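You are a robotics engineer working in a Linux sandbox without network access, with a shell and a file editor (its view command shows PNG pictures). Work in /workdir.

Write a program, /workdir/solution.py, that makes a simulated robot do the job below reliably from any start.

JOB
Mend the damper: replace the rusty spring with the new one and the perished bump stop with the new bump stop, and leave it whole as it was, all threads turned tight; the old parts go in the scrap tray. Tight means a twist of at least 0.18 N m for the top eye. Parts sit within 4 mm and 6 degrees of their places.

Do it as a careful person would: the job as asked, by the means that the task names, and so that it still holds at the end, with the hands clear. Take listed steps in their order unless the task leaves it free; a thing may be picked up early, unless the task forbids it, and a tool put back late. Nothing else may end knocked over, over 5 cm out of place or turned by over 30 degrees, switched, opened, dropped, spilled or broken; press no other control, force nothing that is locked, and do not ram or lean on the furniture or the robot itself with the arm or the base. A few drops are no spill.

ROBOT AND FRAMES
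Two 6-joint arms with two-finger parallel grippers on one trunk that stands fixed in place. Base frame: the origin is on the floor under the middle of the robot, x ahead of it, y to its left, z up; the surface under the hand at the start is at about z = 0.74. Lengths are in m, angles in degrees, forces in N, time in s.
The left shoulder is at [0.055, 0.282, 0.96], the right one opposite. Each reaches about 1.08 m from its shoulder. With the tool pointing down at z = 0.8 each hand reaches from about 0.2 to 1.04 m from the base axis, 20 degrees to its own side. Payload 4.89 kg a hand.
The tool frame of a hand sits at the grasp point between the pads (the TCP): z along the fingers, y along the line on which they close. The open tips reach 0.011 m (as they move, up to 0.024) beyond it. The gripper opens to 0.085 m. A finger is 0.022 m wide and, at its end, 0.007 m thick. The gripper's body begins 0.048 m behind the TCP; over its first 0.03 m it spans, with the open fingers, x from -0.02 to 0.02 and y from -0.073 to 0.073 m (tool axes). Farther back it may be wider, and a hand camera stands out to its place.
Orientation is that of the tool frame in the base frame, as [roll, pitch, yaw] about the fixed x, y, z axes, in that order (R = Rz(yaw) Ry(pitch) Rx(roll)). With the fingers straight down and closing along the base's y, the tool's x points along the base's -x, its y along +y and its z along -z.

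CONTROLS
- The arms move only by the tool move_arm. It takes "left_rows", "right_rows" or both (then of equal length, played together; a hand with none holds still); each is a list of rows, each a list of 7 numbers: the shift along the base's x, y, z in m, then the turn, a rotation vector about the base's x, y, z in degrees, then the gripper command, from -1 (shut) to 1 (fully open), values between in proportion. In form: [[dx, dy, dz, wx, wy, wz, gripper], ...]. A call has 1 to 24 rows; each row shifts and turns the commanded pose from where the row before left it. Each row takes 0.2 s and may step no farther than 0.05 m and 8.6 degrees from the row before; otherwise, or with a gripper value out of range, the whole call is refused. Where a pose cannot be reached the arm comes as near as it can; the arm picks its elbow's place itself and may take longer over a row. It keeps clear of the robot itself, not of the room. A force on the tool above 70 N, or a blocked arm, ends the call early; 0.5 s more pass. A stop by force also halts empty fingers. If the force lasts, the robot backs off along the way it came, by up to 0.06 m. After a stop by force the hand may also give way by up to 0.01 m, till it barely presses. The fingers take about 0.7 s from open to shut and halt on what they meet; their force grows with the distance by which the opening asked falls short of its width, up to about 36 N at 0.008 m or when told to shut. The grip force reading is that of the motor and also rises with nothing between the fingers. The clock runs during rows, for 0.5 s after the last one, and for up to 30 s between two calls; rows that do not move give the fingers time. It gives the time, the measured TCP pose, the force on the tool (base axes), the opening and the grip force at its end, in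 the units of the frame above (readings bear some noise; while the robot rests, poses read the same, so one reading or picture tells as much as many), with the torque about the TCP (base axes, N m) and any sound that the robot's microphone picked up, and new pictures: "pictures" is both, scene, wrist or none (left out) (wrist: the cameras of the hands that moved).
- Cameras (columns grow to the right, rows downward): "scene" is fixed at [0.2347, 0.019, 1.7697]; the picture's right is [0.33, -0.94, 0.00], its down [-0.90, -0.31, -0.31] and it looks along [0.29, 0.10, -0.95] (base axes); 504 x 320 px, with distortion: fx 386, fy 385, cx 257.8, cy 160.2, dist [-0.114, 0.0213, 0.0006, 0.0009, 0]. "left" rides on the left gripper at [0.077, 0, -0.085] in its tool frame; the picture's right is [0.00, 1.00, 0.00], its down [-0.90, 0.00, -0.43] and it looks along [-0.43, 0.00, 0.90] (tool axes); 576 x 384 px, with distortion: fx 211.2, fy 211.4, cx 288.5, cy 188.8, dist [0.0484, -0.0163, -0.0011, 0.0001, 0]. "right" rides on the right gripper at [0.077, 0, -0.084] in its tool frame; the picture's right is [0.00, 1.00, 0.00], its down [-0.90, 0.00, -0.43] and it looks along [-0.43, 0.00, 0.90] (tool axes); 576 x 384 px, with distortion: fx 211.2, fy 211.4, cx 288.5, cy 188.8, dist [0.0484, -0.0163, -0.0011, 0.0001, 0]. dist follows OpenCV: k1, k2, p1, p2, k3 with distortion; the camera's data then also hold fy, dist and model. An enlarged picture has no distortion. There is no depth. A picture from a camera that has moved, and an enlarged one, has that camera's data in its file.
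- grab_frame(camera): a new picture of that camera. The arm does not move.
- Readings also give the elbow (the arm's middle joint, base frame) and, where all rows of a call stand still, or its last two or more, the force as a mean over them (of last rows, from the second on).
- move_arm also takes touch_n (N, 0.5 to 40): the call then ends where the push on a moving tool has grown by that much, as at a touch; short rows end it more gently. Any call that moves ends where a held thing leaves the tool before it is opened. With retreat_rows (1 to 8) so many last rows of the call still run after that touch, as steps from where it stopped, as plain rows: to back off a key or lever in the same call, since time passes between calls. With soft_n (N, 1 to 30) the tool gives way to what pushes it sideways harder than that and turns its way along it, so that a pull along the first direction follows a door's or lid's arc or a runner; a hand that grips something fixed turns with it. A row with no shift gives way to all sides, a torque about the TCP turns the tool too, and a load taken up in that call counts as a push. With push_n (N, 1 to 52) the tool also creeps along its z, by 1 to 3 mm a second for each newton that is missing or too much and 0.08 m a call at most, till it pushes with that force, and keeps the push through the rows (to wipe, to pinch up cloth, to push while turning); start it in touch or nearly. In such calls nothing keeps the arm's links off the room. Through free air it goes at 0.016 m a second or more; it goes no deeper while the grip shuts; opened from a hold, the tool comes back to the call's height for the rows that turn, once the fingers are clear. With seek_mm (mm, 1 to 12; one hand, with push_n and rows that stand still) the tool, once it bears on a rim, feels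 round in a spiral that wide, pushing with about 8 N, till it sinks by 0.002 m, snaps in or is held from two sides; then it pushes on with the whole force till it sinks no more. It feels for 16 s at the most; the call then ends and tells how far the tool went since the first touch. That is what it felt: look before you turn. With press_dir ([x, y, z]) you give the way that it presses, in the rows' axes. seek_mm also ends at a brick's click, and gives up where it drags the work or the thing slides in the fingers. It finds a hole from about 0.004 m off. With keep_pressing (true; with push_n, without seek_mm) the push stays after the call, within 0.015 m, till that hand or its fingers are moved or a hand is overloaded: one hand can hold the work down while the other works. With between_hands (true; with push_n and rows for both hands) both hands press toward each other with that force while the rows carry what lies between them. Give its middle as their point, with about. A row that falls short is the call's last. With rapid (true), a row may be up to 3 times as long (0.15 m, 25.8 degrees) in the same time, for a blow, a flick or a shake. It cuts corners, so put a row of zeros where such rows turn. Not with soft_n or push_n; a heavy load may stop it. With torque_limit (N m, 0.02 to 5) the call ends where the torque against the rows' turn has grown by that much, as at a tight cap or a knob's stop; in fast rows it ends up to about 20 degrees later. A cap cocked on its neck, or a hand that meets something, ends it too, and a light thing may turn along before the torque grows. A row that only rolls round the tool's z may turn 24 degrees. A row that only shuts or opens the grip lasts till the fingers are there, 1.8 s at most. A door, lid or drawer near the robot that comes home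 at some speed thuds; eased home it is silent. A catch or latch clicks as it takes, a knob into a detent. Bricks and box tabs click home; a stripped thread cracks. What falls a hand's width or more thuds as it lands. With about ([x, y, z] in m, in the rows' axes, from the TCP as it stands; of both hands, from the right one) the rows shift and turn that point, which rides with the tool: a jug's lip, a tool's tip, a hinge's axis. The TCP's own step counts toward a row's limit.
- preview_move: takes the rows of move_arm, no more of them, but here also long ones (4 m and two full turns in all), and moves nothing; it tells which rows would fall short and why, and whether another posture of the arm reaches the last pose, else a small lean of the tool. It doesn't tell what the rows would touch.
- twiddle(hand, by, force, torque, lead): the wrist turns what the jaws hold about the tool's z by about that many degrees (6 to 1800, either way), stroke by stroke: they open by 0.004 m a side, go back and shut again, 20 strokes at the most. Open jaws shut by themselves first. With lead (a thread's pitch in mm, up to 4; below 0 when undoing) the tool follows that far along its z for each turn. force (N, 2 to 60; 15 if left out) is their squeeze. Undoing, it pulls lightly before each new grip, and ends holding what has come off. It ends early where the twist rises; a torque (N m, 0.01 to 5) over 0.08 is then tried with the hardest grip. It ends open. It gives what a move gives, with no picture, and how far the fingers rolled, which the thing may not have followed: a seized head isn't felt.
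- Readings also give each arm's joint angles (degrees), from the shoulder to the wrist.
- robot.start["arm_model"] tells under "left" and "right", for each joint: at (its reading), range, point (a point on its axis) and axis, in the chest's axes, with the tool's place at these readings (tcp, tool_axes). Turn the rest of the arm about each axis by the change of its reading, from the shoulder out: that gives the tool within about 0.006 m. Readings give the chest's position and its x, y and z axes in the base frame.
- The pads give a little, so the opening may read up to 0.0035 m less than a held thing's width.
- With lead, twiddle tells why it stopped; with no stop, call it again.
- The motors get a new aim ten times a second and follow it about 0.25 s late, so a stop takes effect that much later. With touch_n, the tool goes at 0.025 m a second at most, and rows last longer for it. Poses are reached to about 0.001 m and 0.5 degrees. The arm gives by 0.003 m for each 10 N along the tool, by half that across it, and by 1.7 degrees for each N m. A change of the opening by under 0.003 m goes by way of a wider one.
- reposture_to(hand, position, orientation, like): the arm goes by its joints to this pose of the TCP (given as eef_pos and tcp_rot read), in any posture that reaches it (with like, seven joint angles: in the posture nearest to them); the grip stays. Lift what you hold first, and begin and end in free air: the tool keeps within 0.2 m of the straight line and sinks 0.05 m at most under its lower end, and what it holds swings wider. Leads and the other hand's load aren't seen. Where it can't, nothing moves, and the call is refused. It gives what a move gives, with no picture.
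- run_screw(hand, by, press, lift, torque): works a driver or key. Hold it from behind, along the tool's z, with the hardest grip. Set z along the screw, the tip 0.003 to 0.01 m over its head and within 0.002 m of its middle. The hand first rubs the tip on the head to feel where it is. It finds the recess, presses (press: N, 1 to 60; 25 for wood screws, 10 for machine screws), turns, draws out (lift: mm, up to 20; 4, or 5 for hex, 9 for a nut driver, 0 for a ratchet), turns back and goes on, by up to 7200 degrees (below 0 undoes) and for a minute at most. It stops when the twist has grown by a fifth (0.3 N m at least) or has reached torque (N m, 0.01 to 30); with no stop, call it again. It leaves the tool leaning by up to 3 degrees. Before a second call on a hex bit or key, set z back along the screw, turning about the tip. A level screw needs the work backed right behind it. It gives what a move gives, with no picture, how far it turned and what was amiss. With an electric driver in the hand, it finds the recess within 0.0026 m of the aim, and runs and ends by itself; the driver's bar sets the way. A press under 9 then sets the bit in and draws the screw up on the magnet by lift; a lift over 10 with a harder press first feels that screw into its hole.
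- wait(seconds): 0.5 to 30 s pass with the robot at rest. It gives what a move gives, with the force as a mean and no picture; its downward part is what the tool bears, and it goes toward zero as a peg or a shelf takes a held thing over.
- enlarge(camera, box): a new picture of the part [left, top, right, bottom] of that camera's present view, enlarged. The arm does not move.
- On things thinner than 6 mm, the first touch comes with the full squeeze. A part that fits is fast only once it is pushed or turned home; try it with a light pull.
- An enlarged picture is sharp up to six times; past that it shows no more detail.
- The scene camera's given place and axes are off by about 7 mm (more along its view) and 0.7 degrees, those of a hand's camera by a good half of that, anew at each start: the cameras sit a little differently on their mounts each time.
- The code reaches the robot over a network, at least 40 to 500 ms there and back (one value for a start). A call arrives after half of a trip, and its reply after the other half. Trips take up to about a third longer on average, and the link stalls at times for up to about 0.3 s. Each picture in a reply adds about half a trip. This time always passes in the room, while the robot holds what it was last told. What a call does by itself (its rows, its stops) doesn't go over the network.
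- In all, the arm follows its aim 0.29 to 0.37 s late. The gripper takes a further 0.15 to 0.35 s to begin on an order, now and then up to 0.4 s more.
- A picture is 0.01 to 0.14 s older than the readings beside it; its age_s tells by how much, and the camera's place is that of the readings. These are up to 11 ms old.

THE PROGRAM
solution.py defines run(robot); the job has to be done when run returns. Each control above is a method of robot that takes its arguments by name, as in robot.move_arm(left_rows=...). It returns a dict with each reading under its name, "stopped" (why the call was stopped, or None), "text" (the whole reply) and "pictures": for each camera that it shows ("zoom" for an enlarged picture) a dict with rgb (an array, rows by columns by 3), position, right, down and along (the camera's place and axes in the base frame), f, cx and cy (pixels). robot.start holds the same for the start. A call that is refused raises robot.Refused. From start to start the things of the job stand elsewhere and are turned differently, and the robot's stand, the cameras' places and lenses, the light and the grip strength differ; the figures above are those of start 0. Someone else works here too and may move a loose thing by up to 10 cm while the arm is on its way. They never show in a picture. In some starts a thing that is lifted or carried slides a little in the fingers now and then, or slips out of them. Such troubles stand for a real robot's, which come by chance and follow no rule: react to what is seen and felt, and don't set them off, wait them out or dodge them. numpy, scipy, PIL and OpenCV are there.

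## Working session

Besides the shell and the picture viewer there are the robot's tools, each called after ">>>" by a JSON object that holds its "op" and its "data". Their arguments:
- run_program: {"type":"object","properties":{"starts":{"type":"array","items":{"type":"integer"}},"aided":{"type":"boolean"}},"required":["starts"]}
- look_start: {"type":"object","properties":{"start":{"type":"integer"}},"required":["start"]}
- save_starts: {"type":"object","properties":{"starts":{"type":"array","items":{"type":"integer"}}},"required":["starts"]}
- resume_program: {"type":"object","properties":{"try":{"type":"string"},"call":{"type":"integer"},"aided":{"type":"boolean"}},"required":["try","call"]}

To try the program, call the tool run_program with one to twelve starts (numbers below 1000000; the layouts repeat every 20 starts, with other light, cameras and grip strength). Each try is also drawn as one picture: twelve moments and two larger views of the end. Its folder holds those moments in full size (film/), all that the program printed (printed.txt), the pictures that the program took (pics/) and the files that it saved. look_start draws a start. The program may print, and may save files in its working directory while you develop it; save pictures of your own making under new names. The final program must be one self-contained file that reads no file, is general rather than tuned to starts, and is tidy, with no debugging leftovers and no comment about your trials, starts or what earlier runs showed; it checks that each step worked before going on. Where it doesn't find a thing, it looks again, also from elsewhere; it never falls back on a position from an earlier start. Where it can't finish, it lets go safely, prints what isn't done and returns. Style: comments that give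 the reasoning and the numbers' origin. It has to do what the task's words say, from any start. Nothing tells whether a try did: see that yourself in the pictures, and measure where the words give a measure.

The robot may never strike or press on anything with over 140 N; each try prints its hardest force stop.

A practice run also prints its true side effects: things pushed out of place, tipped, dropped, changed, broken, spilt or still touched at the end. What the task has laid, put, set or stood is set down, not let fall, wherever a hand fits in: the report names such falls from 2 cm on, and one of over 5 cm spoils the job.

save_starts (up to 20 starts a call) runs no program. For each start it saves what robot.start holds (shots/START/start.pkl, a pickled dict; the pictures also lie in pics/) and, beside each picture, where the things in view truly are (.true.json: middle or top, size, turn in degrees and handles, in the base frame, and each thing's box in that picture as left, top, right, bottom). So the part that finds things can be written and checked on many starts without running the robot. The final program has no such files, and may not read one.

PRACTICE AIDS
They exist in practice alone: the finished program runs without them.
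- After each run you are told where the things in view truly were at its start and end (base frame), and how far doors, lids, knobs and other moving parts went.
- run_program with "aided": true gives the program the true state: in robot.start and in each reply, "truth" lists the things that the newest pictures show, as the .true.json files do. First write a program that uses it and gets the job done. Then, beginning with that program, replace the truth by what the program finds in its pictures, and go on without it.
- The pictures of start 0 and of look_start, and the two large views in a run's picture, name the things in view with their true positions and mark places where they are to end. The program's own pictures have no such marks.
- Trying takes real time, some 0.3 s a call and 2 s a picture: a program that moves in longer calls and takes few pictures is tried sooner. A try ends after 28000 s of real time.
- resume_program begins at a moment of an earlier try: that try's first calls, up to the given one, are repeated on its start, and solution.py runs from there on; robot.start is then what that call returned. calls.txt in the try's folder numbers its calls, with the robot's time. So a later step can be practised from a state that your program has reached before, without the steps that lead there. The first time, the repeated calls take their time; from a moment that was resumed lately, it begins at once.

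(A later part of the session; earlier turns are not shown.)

View /workdir/pics/t7.png

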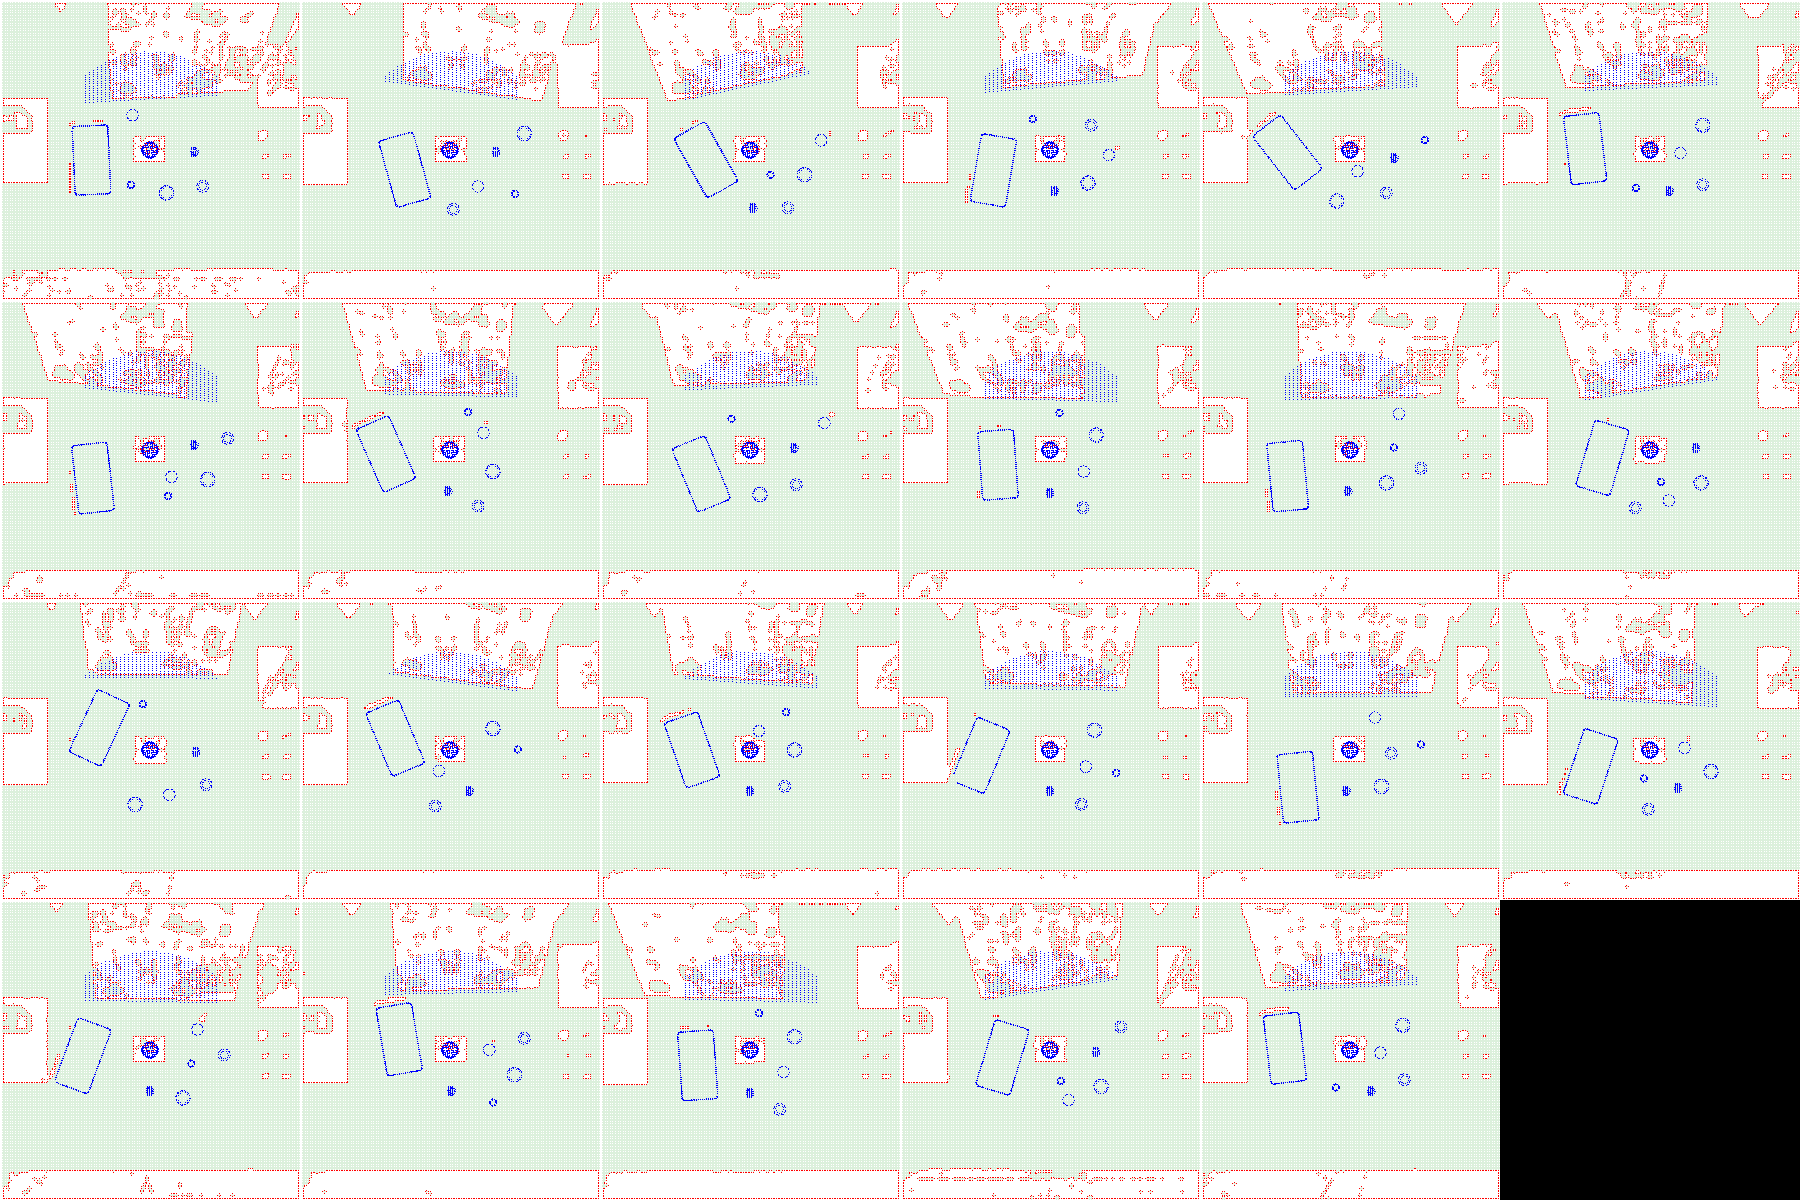

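```bash
cd /workdir && ls -la . src dev && cat src/a_geometry.py
```

```text
.:
total 40
drwxr-xr-x  8 agent agent 4096 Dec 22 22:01 .
drwxr-xr-x 22 root  root  4096 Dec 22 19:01 ..
drwxr-xr-x  2 agent agent 4096 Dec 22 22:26 dev
drwxr-xr-x  2 agent agent 4096 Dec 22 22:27 pics
drwxr-xr-x 37 agent agent 4096 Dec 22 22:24 runs
drwxr-xr-x 22 agent agent 4096 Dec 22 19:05 shots
-rw-r--r--  1 agent agent 1403 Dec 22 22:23 solution.py
drwxr-xr-x  2 agent agent 4096 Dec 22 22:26 src
drwxr-xr-x  3 agent agent 4096 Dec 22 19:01 start0

dev:
total 1484
drwxr-xr-x 2 agent agent    4096 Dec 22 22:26 .
drwxr-xr-x 8 agent agent    4096 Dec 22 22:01 ..
-rw-r--r-- 1 agent agent   10846 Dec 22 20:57 aided1.py
-rw-r--r-- 1 agent agent    3342 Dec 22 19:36 base.py
-rw-r--r-- 1 agent agent    4399 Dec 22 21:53 cal.pkl
-rw-r--r-- 1 agent agent    2698 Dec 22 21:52 cal1.py
-rw-r--r-- 1 agent agent 1362728 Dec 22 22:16 cal2.pkl
-rw-r--r-- 1 agent agent     801 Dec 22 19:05 e1.py
-rw-r--r-- 1 agent agent     759 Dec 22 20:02 e10.py
-rw-r--r-- 1 agent agent    1185 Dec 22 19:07 e2.py
-rw-r--r-- 1 agent agent     803 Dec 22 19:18 e3.py
-rw-r--r-- 1 agent agent     856 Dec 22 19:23 e4.py
-rw-r--r-- 1 agent agent    1069 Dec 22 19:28 e5.py
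-rw-r--r-- 1 agent agent    1562 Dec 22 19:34 e6.py
-rw-r--r-- 1 agent agent    1086 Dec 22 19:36 e7.py
-rw-r--r-- 1 agent agent     783 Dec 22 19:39 e8.py
-rw-r--r-- 1 agent agent     811 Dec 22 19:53 e9.py
-rw-r--r-- 1 agent agent    2087 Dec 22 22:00 ik.py
-rw-r--r-- 1 agent agent     757 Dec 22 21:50 lg.py
-rw-r--r-- 1 agent agent     704 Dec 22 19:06 mont.py
-rw-r--r-- 1 agent agent     761 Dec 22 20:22 summ1.py
-rw-r--r-- 1 agent agent    1105 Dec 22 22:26 sv.py
-rw-r--r-- 1 agent agent     689 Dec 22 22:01 t1.py
-rw-r--r-- 1 agent agent    1745 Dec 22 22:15 t2.py
-rw-r--r-- 1 agent agent    1036 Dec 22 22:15 t3.py
-rw-r--r-- 1 agent agent    1437 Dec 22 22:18 t4.py
-rw-r--r-- 1 agent agent    1485 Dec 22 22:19 t5.py
-rw-r--r-- 1 agent agent     653 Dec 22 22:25 t6.py
-rw-r--r-- 1 agent agent     978 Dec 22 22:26 t7.py
-rw-r--r-- 1 agent agent     281 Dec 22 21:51 v1.py
-rw-r--r-- 1 agent agent     336 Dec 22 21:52 v2.py
-rw-r--r-- 1 agent agent     447 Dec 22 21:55 v3.py
-rw-r--r-- 1 agent agent     583 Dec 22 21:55 v4.py
-rw-r--r-- 1 agent agent    2033 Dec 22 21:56 v5.py
-rw-r--r-- 1 agent agent    1361 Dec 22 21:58 v6.py
-rw-r--r-- 1 agent agent    1970 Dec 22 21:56 vis0.py

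src:
total 52
drwxr-xr-x 2 agent agent  4096 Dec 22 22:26 .
drwxr-xr-x 8 agent agent  4096 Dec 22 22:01 ..
-rw-r--r-- 1 agent agent  8197 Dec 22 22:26 a_geometry.py
-rw-r--r-- 1 agent agent 13060 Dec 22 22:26 b_vision.py
-rw-r--r-- 1 agent agent  7516 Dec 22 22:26 c_hand.py
-rw-r--r-- 1 agent agent  6472 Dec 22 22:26 d_bench.py
"""Mend the damper: exchange its spring and its bump stop.

The card behind the damper gives the stack on the rod, from below: bump stop, spring, spring
guide, shroud, top eye. The right hand unscrews the eye and stands eye, shroud and guide on the
bench; the left hand lays the two old parts in the tray; the right hand stacks everything up again
and screws the eye tight.

Things are found by fitting their outline to the pixels of their colour in the hand cameras'
pictures. Nothing is taken to be where it was left: each part is looked at before it is gripped,
while it is carried and after it is let go.

Lengths are in m and angles in degrees, unless a comment says mm.
"""
import itertools
from dataclasses import dataclass, field

import cv2
import numpy as np
from scipy import ndimage
from scipy.optimize import least_squares, minimize
from scipy.spatial import KDTree
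from scipy.spatial.transform import Rotation


class Trouble(Exception):
    """A step has failed; the message says how."""


class Lost(Trouble):
    """The part that was held is no longer between the fingers."""


# --------------------------------------------------------------------------------------------
# Geometry
# --------------------------------------------------------------------------------------------

UP = np.array([0.0, 0.0, 1.0])
SIDES = 24      # corners of a round outline


def euler(yaw, pitch=0.0, spin=0.0):
    return Rotation.from_euler("ZYZ", [yaw, pitch, spin], degrees=True).as_matrix()


def aim(yaw, tilt=0.0):
    """Tool axes with level jaws; the fingers lean from straight down toward `yaw` by `tilt`."""
    return euler(yaw, -tilt) @ np.diag([-1.0, 1.0, -1.0])


def heading(yaw):
    return euler(yaw)[:, 0]


def wrap(angle, period=360.0):
    return (angle + period / 2) % period - period / 2


def apart(a, b):
    """Level distance of two points."""
    return float(np.hypot(a[0] - b[0], a[1] - b[1]))


def lathe(*profile):
    """Points of a convex round piece from its (height, radius) pairs in mm."""
    return slab(*[(z, radius, radius, radius) for z, radius in profile])


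def slab(*profile):
    """Points of a convex piece from its (height, half length, half width, corner radius) in mm."""
    angles = (np.arange(SIDES) + 0.5) * 2 * np.pi / SIDES
    return np.array([[np.sign(np.cos(a)) * (x - corner) + corner * np.cos(a),
                      np.sign(np.sin(a)) * (y - corner) + corner * np.sin(a), z]
                     for z, x, y, corner in profile for a in angles]) / 1000


def walls(piece):
    """Points about 6 mm apart on the side walls of a piece."""
    rings = piece.reshape(-1, SIDES, 3)
    rings = np.linspace(rings, np.roll(rings, 1, axis=1), 32, axis=2).reshape(len(rings), -1, 3)
    points = np.linspace(rings[1:], rings[:-1], 24).reshape(-1, 3)
    return points[np.unique(np.round(points / 0.006), axis=0, return_index=True)[1]]


@dataclass(eq=False)
class Thing:
    """A rigid thing. Its pose is [x, y, z of its middle, yaw, pitch, spin], or None if unknown."""
    name: str
    colour: str
    pieces: list            # convex point sets, z along the thing's axis
    width: float = 0.0      # across the jaws
    seat: float = 0.0       # height of its foot over the bench when it is on the damper
    hold: float = 0.0       # height of the TCP over its foot in the grip from above
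    rests: tuple = ()       # the (pitch, spin) pairs in which it can lie, besides standing
    keyed: bool = False     # its yaw matters
    pose: np.ndarray = field(default=None, init=False)

    def __post_init__(self):
        self.height = max(piece[:, 2].max() for piece in self.pieces)
        self.pieces = [piece - UP * self.height / 2 for piece in self.pieces]
        self.radius = max(np.hypot(piece[:, 0], piece[:, 1]).max() for piece in self.pieces)
        self.skin = np.vstack([walls(piece) for piece in self.pieces])

    def placed(self, pose):
        turn = euler(*pose[3:])
        return [piece @ turn.T + pose[:3] for piece in self.pieces]

    def resting(self, place, floor, yaw=0.0, pitch=0.0, spin=0.0):
        """The pose over `place` in which its lowest point is at the height `floor`."""
        pose = np.array([place[0], place[1], 0.0, yaw, pitch, spin])
        pose[2] = floor - np.vstack(self.placed(pose))[:, 2].min()
        return pose


def make_parts():
    """The loose parts. Outlines and seats are measured in side views of the damper.

    The grips put the fingertips, which reach 22 to 24 mm beyond the TCP, on the widest round of
    each part and just clear of what it rests on; the eye is held by its two flats.
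    """
    stop = lathe((0, 9.5), (3, 11), (15, 11), (20, 8))
    spring = lathe((0, 17.5), (118, 17.5))
    ring = lathe((-9, 13.5), (9, 13.5))[:, [0, 2, 1]] + UP * 0.0285
    on_side = ((90, 0),)
    return (
        Thing("top eye", "steel", [lathe((0, 11.5), (3, 11.5)), lathe((3, 8), (17, 8)), ring],
              0.018, 0.1915, 0.036, ((86, 0), (92, 90)), keyed=True),
        Thing("shroud", "blue", [lathe((0, 22), (72, 22), (76, 20.5), (77.5, 17))],
              0.044, 0.114, 0.066, on_side),
        Thing("spring guide", "cream", [lathe((0, 12), (8, 12)), lathe((8, 18), (17, 18))],
              0.036, 0.172, 0.031, ((180, 0), (53, 0))),
        Thing("rusty spring", "rust", [spring], 0.035, 0.062, 0.110, on_side),
        Thing("old bump stop", "brown", [stop], 0.022, 0.135, 0.026, on_side),
        Thing("new spring", "steel", [spring], 0.035, 0.062, 0.110, on_side),
        Thing("new bump stop", "orange", [stop], 0.022, 0.135, 0.026, on_side + ((180, 0),)),
    )


def make_fixtures():
    """The tray, and the bare damper: clevis and spring seat, body, rod."""
    tray = Thing("scrap tray", "yellow", [slab((0, 103, 53, 10), (30, 105, 55, 10))], keyed=True)
    damper = Thing("damper", "steel", [
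        lathe((0, 26), (62, 21)), lathe((62, 12), (135, 12)), lathe((135, 4), (199, 4))])
    return tray, damper


def fingertip(opening):
    """How far the fingertips reach beyond the TCP; the linkage draws them back as it opens."""
    return np.interp(opening, [0.022, 0.036, 0.044, 0.065, 0.085],
                     [0.0239, 0.0229, 0.0221, 0.0176, 0.0107])


def finger_outline(opening):
    """Convex pieces, in tool axes, that cover the fingers as their own camera sees them."""
    tip, inner = fingertip(opening), opening / 2 - 0.001
    pieces = [np.array(list(itertools.product((-0.03, 0.03), (-0.08, 0.08), (-0.052, -0.07))))]
    for side in (-1, 1):
        sections = [[[x, side * y, z] for x in (-half, half) for y in (near, far)]
                    for half, near, far, z in (
                        (0.012, inner, inner + 0.010, tip + 0.001),
                        (0.014, inner, inner + 0.018, tip - 0.037),
                        (0.021, 0.005, max(inner + 0.041, 0.06), -0.062))]
        pieces += [np.vstack(sections[:2]), np.vstack(sections[1:])]
    return pieces


def hand_clearance(points, place, axes, opening):
    """The least distance of the hand from the points, at `place` and on its way straight down."""
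    tip, half = fingertip(opening), opening / 2
    boxes = np.array([      # x from, x to, half of y, z from, z to, in tool axes
        (-0.011, 0.011, half + 0.008, -0.015, tip),                 # fingertips and what is between
        (-0.013, 0.013, half + 0.017, -0.030, tip - 0.018),         # roots of the fingers
        (-0.020, 0.020, half + 0.032, -0.050, tip - 0.036),         # links
        (-0.020, 0.020, 0.062 + 0.13 * opening, -0.095, -0.045),    # knuckles and palm
        (-0.045, 0.045, 0.042, -0.190, -0.080),                     # body
        (0.030, 0.097, 0.030, -0.125, -0.076),                      # camera
        (-0.060, 0.060, 0.150, -0.300, -0.190)])                    # wrist
    low = np.c_[boxes[:, 0], -boxes[:, 2], boxes[:, 3]][:, None]
    high = np.c_[boxes[:, 1], boxes[:, 2], boxes[:, 4]][:, None]
    least = np.inf
    for height in (0, 0.02, 0.05, 0.09, 0.14):
        local = (points[points[:, 2] > place[2] + height - 0.04] - place - UP * height) @ axes
        least = np.maximum(low - local, local - high).max(axis=2).min(initial=least)
    return least
```

```bash
cd /workdir && cat src/b_vision.py
```

```text
# --------------------------------------------------------------------------------------------
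# Seeing
# --------------------------------------------------------------------------------------------

# Colours are told by log(red / green) and log(blue / green), which shade hardly changes. Each
# camera is first balanced so that the green mat has this colour.
MAT_RGB = np.array([55.0, 70.0, 56.0])


def ramp(value, low, high):
    return np.clip((value - low) / (high - low), 0, 1)


def chroma(rgb):
    logs = np.log(rgb.astype(np.float32) + 8)       # the offset keeps grain out of the dark
    return logs[..., 0] - logs[..., 1], logs[..., 2] - logs[..., 1]


def colour_share(rgb, colour):
    """From 0 to 1, how well each pixel has the colour; the bounds lie between the materials."""
    red, blue = chroma(rgb)
    bright = rgb.max(axis=-1)

    def near(red0, blue0, reach):
        return ramp(np.hypot(red - red0, blue - blue0), reach + 0.025, reach - 0.025)

    if colour == "blue":
        return ramp(red, -0.26, -0.36) * ramp(blue, 0.03, 0.13)
    if colour == "orange":
        return ramp(red, 0.30, 0.42) * ramp(-blue - 0.5 * red, 0.0, 0.12)
    if colour == "yellow":
        return ramp(-blue - red, 0.20, 0.32) * ramp(red, -0.05, 0.03) * ramp(red, 0.42, 0.32)
    if colour == "rust":
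        return ramp(red, 0.22, 0.30) * ramp(-blue - 0.3 * red, 0.0, 0.06) * ramp(-blue - red, 0.1, 0.0)
    if colour == "brown":
        return near(0.17, -0.21, 0.14)
    if colour == "cream":
        return near(0.02, -0.10, 0.11) * ramp(bright, 70, 100)
    if colour == "steel":
        return near(0.0, -0.03, 0.13) * ramp(bright, 20, 40)
    # Bare bench: the green mat, the wood or the blue mat.
    return np.maximum.reduce([near(-0.21, -0.19, 0.11), near(0.17, -0.21, 0.11), near(-0.17, 0.19, 0.1)])


def camera_axes(picture):
    axes = np.column_stack([picture["right"], picture["down"], picture["along"]])
    return Rotation.from_matrix(axes).as_matrix()


def camera_matrix(picture):
    """cx and cy count from the picture's corner, OpenCV from the middle of the first pixel."""
    return np.array([[picture["f"], 0, picture["cx"] - 0.5],
                     [0, picture.get("fy", picture["f"]), picture["cy"] - 0.5], [0, 0, 1.0]])


class View:
    """An undistorted, colour-balanced picture with the corrected place of its camera."""

    def __init__(self, picture, mount, fingers=()):
        axes = camera_axes(picture)
        self.axes = axes @ Rotation.from_rotvec(mount[:3]).as_matrix()
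        self.origin = np.asarray(picture["position"]) + axes @ mount[3:6]
        self.matrix = camera_matrix(picture)
        self.rgb = (picture["rgb"] * mount[6:]).astype(np.float32)
        self.seen = np.ones(self.rgb.shape[:2], np.float32)
        if picture.get("dist") is not None:
            self.rgb, self.seen = (cv2.undistort(image, self.matrix, np.asarray(picture["dist"]))
                                   for image in (self.rgb, self.seen))
        self.seen = (self.seen > 0.99) & ~self.outline(fingers)

    def project(self, points):
        local = (np.asarray(points) - self.origin) @ self.axes @ self.matrix.T
        return np.clip(local[..., :2] / np.maximum(local[..., 2:], 1e-3), -5000, 5000)

    def on_level(self, columns, rows, z):
        """Where the rays of these pixels meet the height z."""
        rays = np.stack([columns, rows, np.ones_like(rows)], -1) @ (self.axes @ np.linalg.inv(self.matrix)).T
        return self.origin + rays * (z - self.origin[2]) / np.minimum(rays[..., 2:], -1e-3)

    def scale(self, point):
        """Pixels per metre at a point."""
        return self.matrix[0, 0] / max((point[:3] - self.origin) @ self.axes[:, 2], 0.02)

    def cover(self, pieces, margin=2):
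        """A window round the pieces, the share of each of its pixels that they cover, their area."""
        hulls = [cv2.convexHull(self.project(piece).astype(np.float32))[:, 0] for piece in pieces
                 if ((piece - self.origin) @ self.axes[:, 2]).max() > 0.01]
        if not hulls:
            return np.s_[:0, :0], np.zeros((0, 0)), 1.0
        corners = np.vstack(hulls)
        size = self.seen.shape[::-1]
        low = np.clip(corners.min(0).astype(int) - margin, 0, size)
        high = np.clip(corners.max(0).astype(int) + margin + 1, 0, size)
        share = np.zeros((high - low)[::-1], np.uint8)
        for hull in hulls if share.size else ():
            cv2.fillConvexPoly(share, np.round((hull - low) * 16).astype(np.int32), 255, cv2.LINE_AA, 4)
        area = cv2.contourArea(cv2.convexHull(corners))
        return np.s_[low[1]:high[1], low[0]:high[0]], share / np.float32(255), max(area, 1.0)

    def outline(self, pieces):
        mask = np.zeros(self.seen.shape, bool)
        window, share, _ = self.cover(pieces)
        mask[window] = share > 0
        return mask

    def sample(self, image, points):
        """The image's values at these points in space; 0 outside the picture."""
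        pixels = self.project(points)
        return ndimage.map_coordinates(image.astype(np.float32), [pixels[..., 1], pixels[..., 0]], order=0)


def calibrate(pictures):
    """A hand camera's mount from pictures at several hand poses, and the points that they show.

    The stated mount is off by several mm, while the holes have 0.5 mm of play. With the right
    correction the two rays to each matched feature meet. The mount is returned as a rotation
    vector, a shift and the gains that balance the colours.
    """
    sift = cv2.SIFT_create(contrastThreshold=0.02)
    features = []
    for picture in pictures:
        keys, descriptors = sift.detectAndCompute(cv2.cvtColor(picture["rgb"], cv2.COLOR_RGB2GRAY), None)
        if len(keys) < 20:
            raise Trouble("a hand camera shows nothing")
        # OpenCV's SIFT puts its points a quarter of a pixel too far right and down.
        pixels = np.array([key.pt for key in keys]) - 0.25
        flat = cv2.undistortPoints(pixels[:, None], camera_matrix(picture), np.asarray(picture["dist"]))
        features.append((np.c_[flat[:, 0], np.ones(len(keys))], descriptors))
    pairs = []
    for i, j in itertools.combinations(range(len(pictures)), 2):
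        for best, second in cv2.BFMatcher().knnMatch(features[i][1], features[j][1], k=2):
            a, b = features[i][0][best.queryIdx], features[j][0][best.trainIdx]
            if best.distance < 0.8 * second.distance and np.linalg.norm(a - b) > 0.02:   # not on a finger
                pairs.append((i, j, a, b))
    if len(pairs) < 100:
        raise Trouble("a hand camera's pictures have too little in common")
    first, second, first_ray, second_ray = map(np.array, zip(*pairs))
    axes = np.array([camera_axes(picture) for picture in pictures])
    origins = np.array([picture["position"] for picture in pictures])

    def rays(mount):
        turned, moved = axes @ Rotation.from_rotvec(mount[:3]).as_matrix(), origins + axes @ mount[3:]
        return (moved[first], np.einsum("nij,nj->ni", turned[first], first_ray),
                moved[second], np.einsum("nij,nj->ni", turned[second], second_ray))

    def miss(mount):
        """By how many pixels each pair of rays fails to meet."""
        p, u, q, v = rays(mount)
        across_u, across_v = np.cross(q - p, u), np.cross(q - p, v)
        return pictures[0]["f"] * (u * across_v).sum(1) / np.sqrt((across_u ** 2 + across_v ** 2).sum(1))

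    mount, spread = np.zeros(6), np.repeat([0.007, 0.004], 3)     # the stated 0.4 degrees and 4 mm
    for gate in (10, 3, 1):                                       # pixels; drops the false matches
        good = np.abs(miss(mount)) < gate
        mount = least_squares(lambda m: np.r_[miss(m)[good], 0.1 * m / spread], mount,
                              loss="cauchy", f_scale=gate / 4, x_scale=spread).x
    p, u, q, v = (array[good] for array in rays(mount))
    normal = np.cross(u, v)
    sine = np.linalg.norm(normal, axis=1)
    points = p + u * ((np.cross(q - p, v) * normal).sum(1) / sine ** 2)[:, None]

    pixels = np.vstack([picture["rgb"].reshape(-1, 3) for picture in pictures])
    red, blue = chroma(pixels)
    mat = pixels[(red < -0.08) & (blue < -0.05) & (pixels[:, 1] > 30)]
    gains = MAT_RGB / np.median(mat, axis=0) if len(mat) > 5000 else np.ones(3)
    return np.r_[mount, gains], points[sine > 0.15]               # near-parallel rays give no depth


class Evidence:
    """What some views say about the pose of one thing. `hidden` masks, per view, other things."""

    def __init__(self, thing, views, hidden=None):
        self.thing, self.views = thing, views
        self.valid = [view.seen if hidden is None else view.seen & ~hidden(view) for view in views]
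        self.share = [colour_share(view.rgb, thing.colour) * valid for view, valid in zip(views, self.valid)]

    def score(self, pose, areas):
        # Glints, holes and the gaps of a coil take a third of a part's pixels, while its colour
        # is rare outside: so a patch is worth covering from a share of 0.35 on.
        total = 0.0
        pieces = self.thing.placed(pose)
        for view, share, valid, area in zip(self.views, self.share, self.valid, areas):
            window, cover, _ = view.cover(pieces)
            total += ((share[window] - 0.35 * valid[window]) * cover).sum() / area
        return total

    def areas(self, pose):
        return [view.cover(self.thing.placed(pose))[2] for view in self.views]

    def fit(self, pose, steps):
        """The best pose near `pose` that mixes of `steps` (changes of the pose) lead to."""
        areas, steps = self.areas(pose), np.atleast_2d(steps)
        for size in (1.0, 0.3):                     # a second, smaller simplex undoes a collapse
            simplex = size * np.vstack([np.zeros(len(steps)), np.eye(len(steps))])
            pose = pose + minimize(lambda mix: -self.score(pose + mix @ steps, areas), simplex[0],
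                                   method="Nelder-Mead",
                                   options=dict(initial_simplex=simplex, xatol=0.02, fatol=1e-3)).x @ steps
        return pose

    def quality(self, pose):
        """The colour's share inside the outline less that in a 4 mm band round it, or 0 if unseen."""
        marks = []
        for view, share, valid in zip(self.views, self.share, self.valid):
            band = int(0.004 * view.scale(pose)) + 2
            window, cover, area = view.cover(self.thing.placed(pose), band)
            inside = (cover > 0.5) & valid[window]
            if inside.sum() > 0.25 * area:
                around = (ndimage.distance_transform_edt(cover < 0.1) < band) & (cover < 0.1) & valid[window]
                marks.append(share[window][inside].mean() - share[window][around].sum() / max(around.sum(), 1))
        return float(np.mean(marks)) if marks else 0.0

    def blobs(self, z):
        """Places at height z of the patches of the colour that are about the thing's size."""
        size = 2 * self.thing.radius
        for view, share in zip(self.views, self.share):
            solid = ndimage.binary_closing(ndimage.uniform_filter(share, 3) > 0.5, iterations=2)
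            _, _, stats, centres = cv2.connectedComponentsWithStats(solid.astype(np.uint8))
            for (column, row), pixels in zip(centres[1:], stats[1:, cv2.CC_STAT_AREA]):
                place = view.on_level(column, row, z)
                area = pixels / view.scale(place) ** 2
                if 0.15 * size * min(size, self.thing.height) < area < 4 * size * max(size, self.thing.height):
                    yield place

    def settle(self, pose):
        """Fit a thing that rests on a level: its place and, where that shows, its yaw."""
        shows_yaw = self.thing.keyed or pose[4] % 180
        return self.fit(pose, np.diag([0.004, 0.004, 0, 12, 0, 0])[[0, 1, 3] if shows_yaw else [0, 1]])

    def search(self, places, floor, rests):
        """The resting pose near one of the places that the views back best, and its quality.

        `floor` gives the height of the level under a place.
        """
        found = []
        for pitch, spin in rests:
            yaws = range(0, 360, 30) if pitch % 180 else range(0, 180, 30) if self.thing.keyed else [0]
            guesses = [self.thing.resting(place, floor(place), yaw, pitch, spin)
                       for place in places for yaw in yaws]
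            guesses.sort(key=lambda guess: -self.score(guess, self.areas(guess)))
            tried = []
            for guess in guesses:
                if len(tried) < 5 and all(apart(guess, other) > 0.012 or abs(wrap(guess[3] - other[3])) > 75
                                          for other in tried):
                    tried.append(guess)
                    pose = self.settle(guess)
                    # Things mostly stand, and a small one looks much the same whichever way is up.
                    found.append((self.quality(pose) - (0.03 if pitch else 0), pose))
        quality, pose = max(found, key=lambda entry: entry[0], default=(0.0, None))
        return pose, quality
```

```bash
cd /workdir && cat src/c_hand.py src/d_bench.py
```

```text
# --------------------------------------------------------------------------------------------
# One hand
# --------------------------------------------------------------------------------------------

@dataclass
class Grip:
    """A pose of the hand and, if it holds a part, how that sits in it."""
    place: np.ndarray
    yaw: float
    tilt: float
    opening: float
    part: Thing = None
    offset: np.ndarray = None   # the part's middle, in tool axes
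    lean: float = 0.0           # the hand's tilt at which the part is upright
    spin: float = 0.0           # 90 if the eye is held by its round instead of its flats


class Hand:
    """Moves are planned from the last reading, so small errors of the arm do not add up."""

    def __init__(self, robot, side):
        self.robot, self.side = robot, side
        self.mirror = 1 if side == "right" else -1
        # The last joint's +-175 degrees leave these yaws anywhere over this part of the bench.
        self.least_yaw, self.most_yaw = sorted((-120 * self.mirror, 168 * self.mirror))
        self.mount = np.r_[np.zeros(6), np.ones(3)]
        self.axis = None        # the damper's axis as this arm reads it
        self.load = None        # the Grip on the part that it holds
        self.note(robot.start)
        self.opening = self.width

    def note(self, reply):
        self.place = np.array(reply[self.side + "_eef_pos"])
        self.axes = Rotation.from_euler("xyz", reply[self.side + "_tcp_rot"], degrees=True).as_matrix()
        self.width = reply[self.side + "_grip_width"]
        self.force = np.array(reply.get(self.side + "_mean force", reply[self.side + "_force"]))
        self.twist = reply[self.side + "_torque"][2]
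        self.yaw = self.unwrap(np.degrees(np.arctan2(-self.axes[0, 1], self.axes[1, 1])))
        self.tilt = np.degrees(np.arctan2(self.axes[:, 2] @ heading(self.yaw), -self.axes[2, 2]))

    def unwrap(self, yaw):
        middle = (self.least_yaw + self.most_yaw) / 2
        return middle + wrap(yaw - middle)

    def yaws(self, yaw=0.0, period=15):
        """The yaws within the wrist's range that differ from `yaw` by a multiple of `period`."""
        return np.arange(self.least_yaw + (yaw - self.least_yaw) % period, self.most_yaw, period)

    def with_jaws(self, rows):
        command = min(1.0, 2 * self.opening / 0.085 - 1)
        return {self.side + "_rows": [[*map(float, row), float(command)] for row in rows]}

    def play(self, rows, **options):
        """Run rows of shifts and turns. True if a touch or a torque limit ended them."""
        for first in range(0, len(rows), 24):
            reply = self.robot.move_arm(**self.with_jaws(rows[first:first + 24]), **options)
            self.note(reply)
            stopped = reply["stopped"] or ""
            # The pads give by up to 3.5 mm; more than that, and the part has gone.
            if self.load and ("left the tool" in stopped or self.width < self.load.part.width - 0.006):
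                part, self.load = self.load.part, None
                raise Lost(f"the {part.name} slipped out of the fingers")
            if stopped and (not options or "passed its limit" in stopped):
                raise Trouble(f"the {self.side} hand was stopped: {stopped}")
            if stopped:
                return True
        return False

    def path(self, start, place, yaw, tilt, step, turn):
        """Rows from start = (place, axes, yaw, tilt) to a pose, with the jaws level all the way."""
        origin, axes, yaw0, tilt0 = start
        count = int(max(1, np.ceil(np.linalg.norm(place - origin) / step),
                        np.ceil(np.hypot(yaw - yaw0, tilt - tilt0) / turn)))
        frames = [axes] + [aim(*angles) for angles in np.linspace((yaw0, tilt0), (yaw, tilt), count + 1)[1:]]
        return [np.r_[(place - origin) / count, Rotation.from_matrix(b @ a.T).as_rotvec(degrees=True)]
                for a, b in zip(frames, frames[1:])]

    def go(self, place, yaw, tilt=0.0):
        """Move through free air; a last, still row lets the arm catch up."""
        for _ in range(2):
            start = (self.place, self.axes, self.yaw, self.tilt)
            self.play(self.path(start, np.asarray(place), yaw, tilt, 0.04, 7) + [np.zeros(6)])
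            if np.linalg.norm(self.place - place) < 0.006 and np.hypot(self.yaw - yaw, self.tilt - tilt) < 3:
                return
        raise Trouble(f"the {self.side} hand cannot reach {np.round(place, 3)}")

    def can_reach(self, grip, height):
        """Whether the arm can go over at this height to the grip, and down to it."""
        start, rows = (self.place, self.axes, self.yaw, self.tilt), []
        for place in (np.r_[grip.place[:2], height], grip.place):
            rows += self.path(start, place, grip.yaw, grip.tilt, 0.2, 30)
            start = (place, aim(grip.yaw, grip.tilt), grip.yaw, grip.tilt)
        return "fall short" not in self.robot.preview_move(**self.with_jaws(rows))["text"]

    def settle(self, place, yaw, tilt=0.0):
        """Work off the arm's backlash; the gain under 1 keeps it from hunting."""
        for _ in range(3):
            error = np.r_[place - self.place, Rotation.from_matrix(aim(yaw, tilt) @ self.axes.T).as_rotvec(degrees=True)]
            if np.abs(error[:3]).max() < 0.0005 and np.abs(error[3:]).max() < 0.4:
                return
            self.play([0.7 * error])

    def to_height(self, z, step=0.04, **options):
        """Move straight up or down. True if a touch ended it."""
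        count = int(np.ceil(abs(z - self.place[2]) / step))
        return self.play([np.r_[UP * (z - self.place[2]) / count, 0, 0, 0] for _ in range(count)], **options)

    def feel_to(self, z, force=3):
        return self.to_height(z, 0.005, touch_n=force)

    def roll(self, angle, rise=0.0, step=22.5, **options):
        """Turn a hand that points down by `angle` of yaw. True if the torque limit ended it."""
        count = int(np.ceil(abs(angle) / step))
        return self.play([np.r_[UP * rise, -self.axes[:, 2] * angle] / count] * count, **options)

    def seek(self):
        """Feel round for the hole with the part that bears on a rim."""
        self.play([np.zeros(6)] * 3, push_n=8, seek_mm=6, press_dir=[0, 0, -1])

    def jaws(self, opening):
        """Set the opening; 0 grips. Opening lets go of the load."""
        self.opening = opening
        if opening:
            self.load = None
        self.play([np.zeros(6)])

    def wait(self, seconds):
        self.note(self.robot.wait(seconds=seconds))

    def picture(self):
        return self.robot.grab_frame(camera=self.side)["pictures"][self.side]

    def view(self, picture):
        return View(picture, self.mount, [piece @ self.axes.T + self.place for piece in finger_outline(self.width)])

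    def look(self):
        return self.view(self.picture())

    def look_closer(self, view, thing, pose):
        """An enlarged view of the thing and 15 mm round it, from where `view` was taken."""
        pixels = view.project(np.vstack(thing.placed(pose)))
        size = np.array(view.seen.shape[::-1])
        reach = (np.ptp(pixels, axis=0) + 0.03 * view.scale(pose)) / size
        half = size / 2 * np.clip(reach.max(), 1 / 6, 1)            # sharp up to six times
        middle = np.clip((pixels.min(0) + pixels.max(0)) / 2, half, size - half)
        box = [int(round(edge)) for edge in np.r_[middle - half, middle + half]]
        return self.view(self.robot.enlarge(camera=self.side, box=box)["pictures"]["zoom"])


# --------------------------------------------------------------------------------------------
# What is where
# --------------------------------------------------------------------------------------------

SEEN = 0.45     # least quality of a true fit: those reach 0.6 to 0.95, chance ones under 0.35


class Bench:
    """The things of the job with their poses, and the obstacles round them."""

    def __init__(self):
        self.z = 0.74       # as stated; set by touch before anything is gripped
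        self.parts = make_parts()
        self.tray, self.damper = make_fixtures()
        self.card = None    # its face as x = card @ (1, y, height over the bench)
        self.clutter = np.zeros((0, 2))

    def known(self, but=None):
        return [thing for thing in (*self.parts, self.tray, self.damper)
                if thing.pose is not None and thing is not but]

    def seated(self, part, yaw=0.0):
        return part.resting(self.damper.pose, self.z + part.seat, yaw)

    def on_rod(self, part):
        return part.pose is not None and apart(part.pose, self.damper.pose) < 0.005

    def in_tray(self, place, margin=0.0):
        if self.tray.pose is None:
            return False
        along, across, _ = np.r_[place[:2] - self.tray.pose[:2], 0] @ euler(self.tray.pose[3])
        return abs(along) < 0.102 - margin and abs(across) < 0.052 - margin

    def floor(self, place):
        return self.z + (0.004 if self.in_tray(place) else 0.0)

    def behind_card(self, points):
        if self.card is None:
            return np.zeros(np.shape(points)[:-1], bool)
        return points[..., 0] > self.card[0] + self.card[1] * points[..., 1]

    def evidence(self, thing, views, seen_through=()):
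        """The views' evidence on a thing, less the card and the other things, which may hide it or
        look like it. The tray does neither."""
        others = [piece for other in self.known(thing) if other is not self.tray and other not in seen_through
                  for piece in other.placed(other.pose)]

        def hidden(view):
            rows, columns = np.indices(view.seen.shape)
            return view.outline(others) | self.behind_card(view.on_level(columns, rows, self.z))

        return Evidence(thing, views, hidden)

    def search(self, thing, views):
        """Look for a loose thing all over the bench. True, and its pose is set, if it is found."""
        evidence = self.evidence(thing, views)
        heights = {thing.height / 2, thing.radius} if thing.rests else {thing.height / 2}
        places = [place for height in heights for place in evidence.blobs(self.z + height)
                  if apart(place, self.damper.pose) < 0.45]
        floor = (lambda place: self.z) if thing is self.tray else self.floor
        pose, quality = evidence.search(places, floor, ((0, 0),) + thing.rests)
        if quality > SEEN:
            thing.pose = pose
        return quality > SEEN

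    def fit_card(self, points):
        """The plane through the calibration's points behind the damper."""
        x, y, z = (points - np.r_[self.damper.pose[:2], self.z]).T
        points = points[(x > 0.08) & (np.abs(y) < 0.25) & (z > 0.02) & (z < 0.3)]
        if len(points) > 50:
            terms = np.c_[np.ones(len(points)), points[:, 1], points[:, 2] - self.z]
            self.card = np.linalg.lstsq(terms, points[:, 0], rcond=None)[0]
            for scale in (0.02, 0.003):
                self.card = least_squares(lambda card: terms @ card - points[:, 0], self.card,
                                          loss="cauchy", f_scale=scale).x

    def map_clutter(self, views):
        """Note the places that no view shows as bare bench and no loose thing accounts for."""
        steps = np.arange(-0.45, 0.45, 0.005)
        cells = np.stack(np.meshgrid(steps, steps, [0.0]), -1)[:, :, 0] + np.r_[self.damper.pose[:2], self.z]
        bare = np.any([view.sample(colour_share(view.rgb, "bare") * view.seen, cells) > 0.5 for view in views], 0)
        for thing in self.known(self.damper):
            if not self.on_rod(thing):
                outline = np.vstack(thing.placed(thing.pose))[:, :2].astype(np.float32)
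                hull = cv2.convexHull(outline)
                near = np.hypot(*(cells - thing.pose[:3]).T[:2]).T < thing.radius + thing.height
                bare[near] |= [cv2.pointPolygonTest(hull, cell[:2], True) > -0.008 for cell in cells[near]]
        # Seams and the mats' edges are thinner than two cells; of the rest the rims are enough.
        blocked = ndimage.binary_opening(~bare, np.ones((2, 2)))
        self.clutter = cells[blocked & ~ndimage.binary_erosion(blocked)][:, :2]
        self.open_cells = cells[~blocked][:, :2]

    def obstacles(self, but, around):
        """Points on everything within the hand's sweep round a place, except one thing."""
        groups = [thing.skin @ euler(*thing.pose[3:]).T + thing.pose[:3] for thing in self.known(but)]
        # The loose things of the neighbouring jobs are up to 35 mm high.
        groups += [np.c_[self.clutter, np.full(len(self.clutter), self.z + height)] for height in (0.008, 0.03)]
        if self.card is not None:
            y, z = (axis.ravel() for axis in np.meshgrid(around[1] + np.arange(-0.2, 0.2, 0.012),
                                                         np.arange(0, 0.27, 0.012)))
            groups.append(np.c_[self.card[0] + self.card[1] * y + self.card[2] * z, y, self.z + z])
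        points = np.vstack(groups)
        return points[np.hypot(*(points[:, :2] - around[:2]).T) < 0.3]

    def free_spots(self, part, hand):
        """Places to stand a part on this hand's side of the damper, the roomiest first."""
        spots = self.open_cells[::3]
        x, y = (spots - self.damper.pose[:2]).T
        spots = spots[(np.abs(x + 0.05) < 0.13) & (y * hand.mirror < 0.05) & (np.abs(y) < 0.28)]
        spots = spots[[not self.in_tray(spot) for spot in spots]]
        points = self.obstacles(part, self.damper.pose - [0.05, 0.12 * hand.mirror, 0, 0, 0, 0])
        room = KDTree(points[:, :2]).query(spots)[0]
        # 0.09 of room lets the hand down at any yaw; beyond that, nearer is better.
        order = np.argsort(0.1 * np.hypot(*(spots - self.damper.pose[:2]).T) - np.minimum(room, 0.09))
        chosen = []
        for spot in spots[order]:
            if len(chosen) < 4 and all(apart(spot, other) > 0.05 for other in chosen):
                chosen.append(spot)
        return chosen
```

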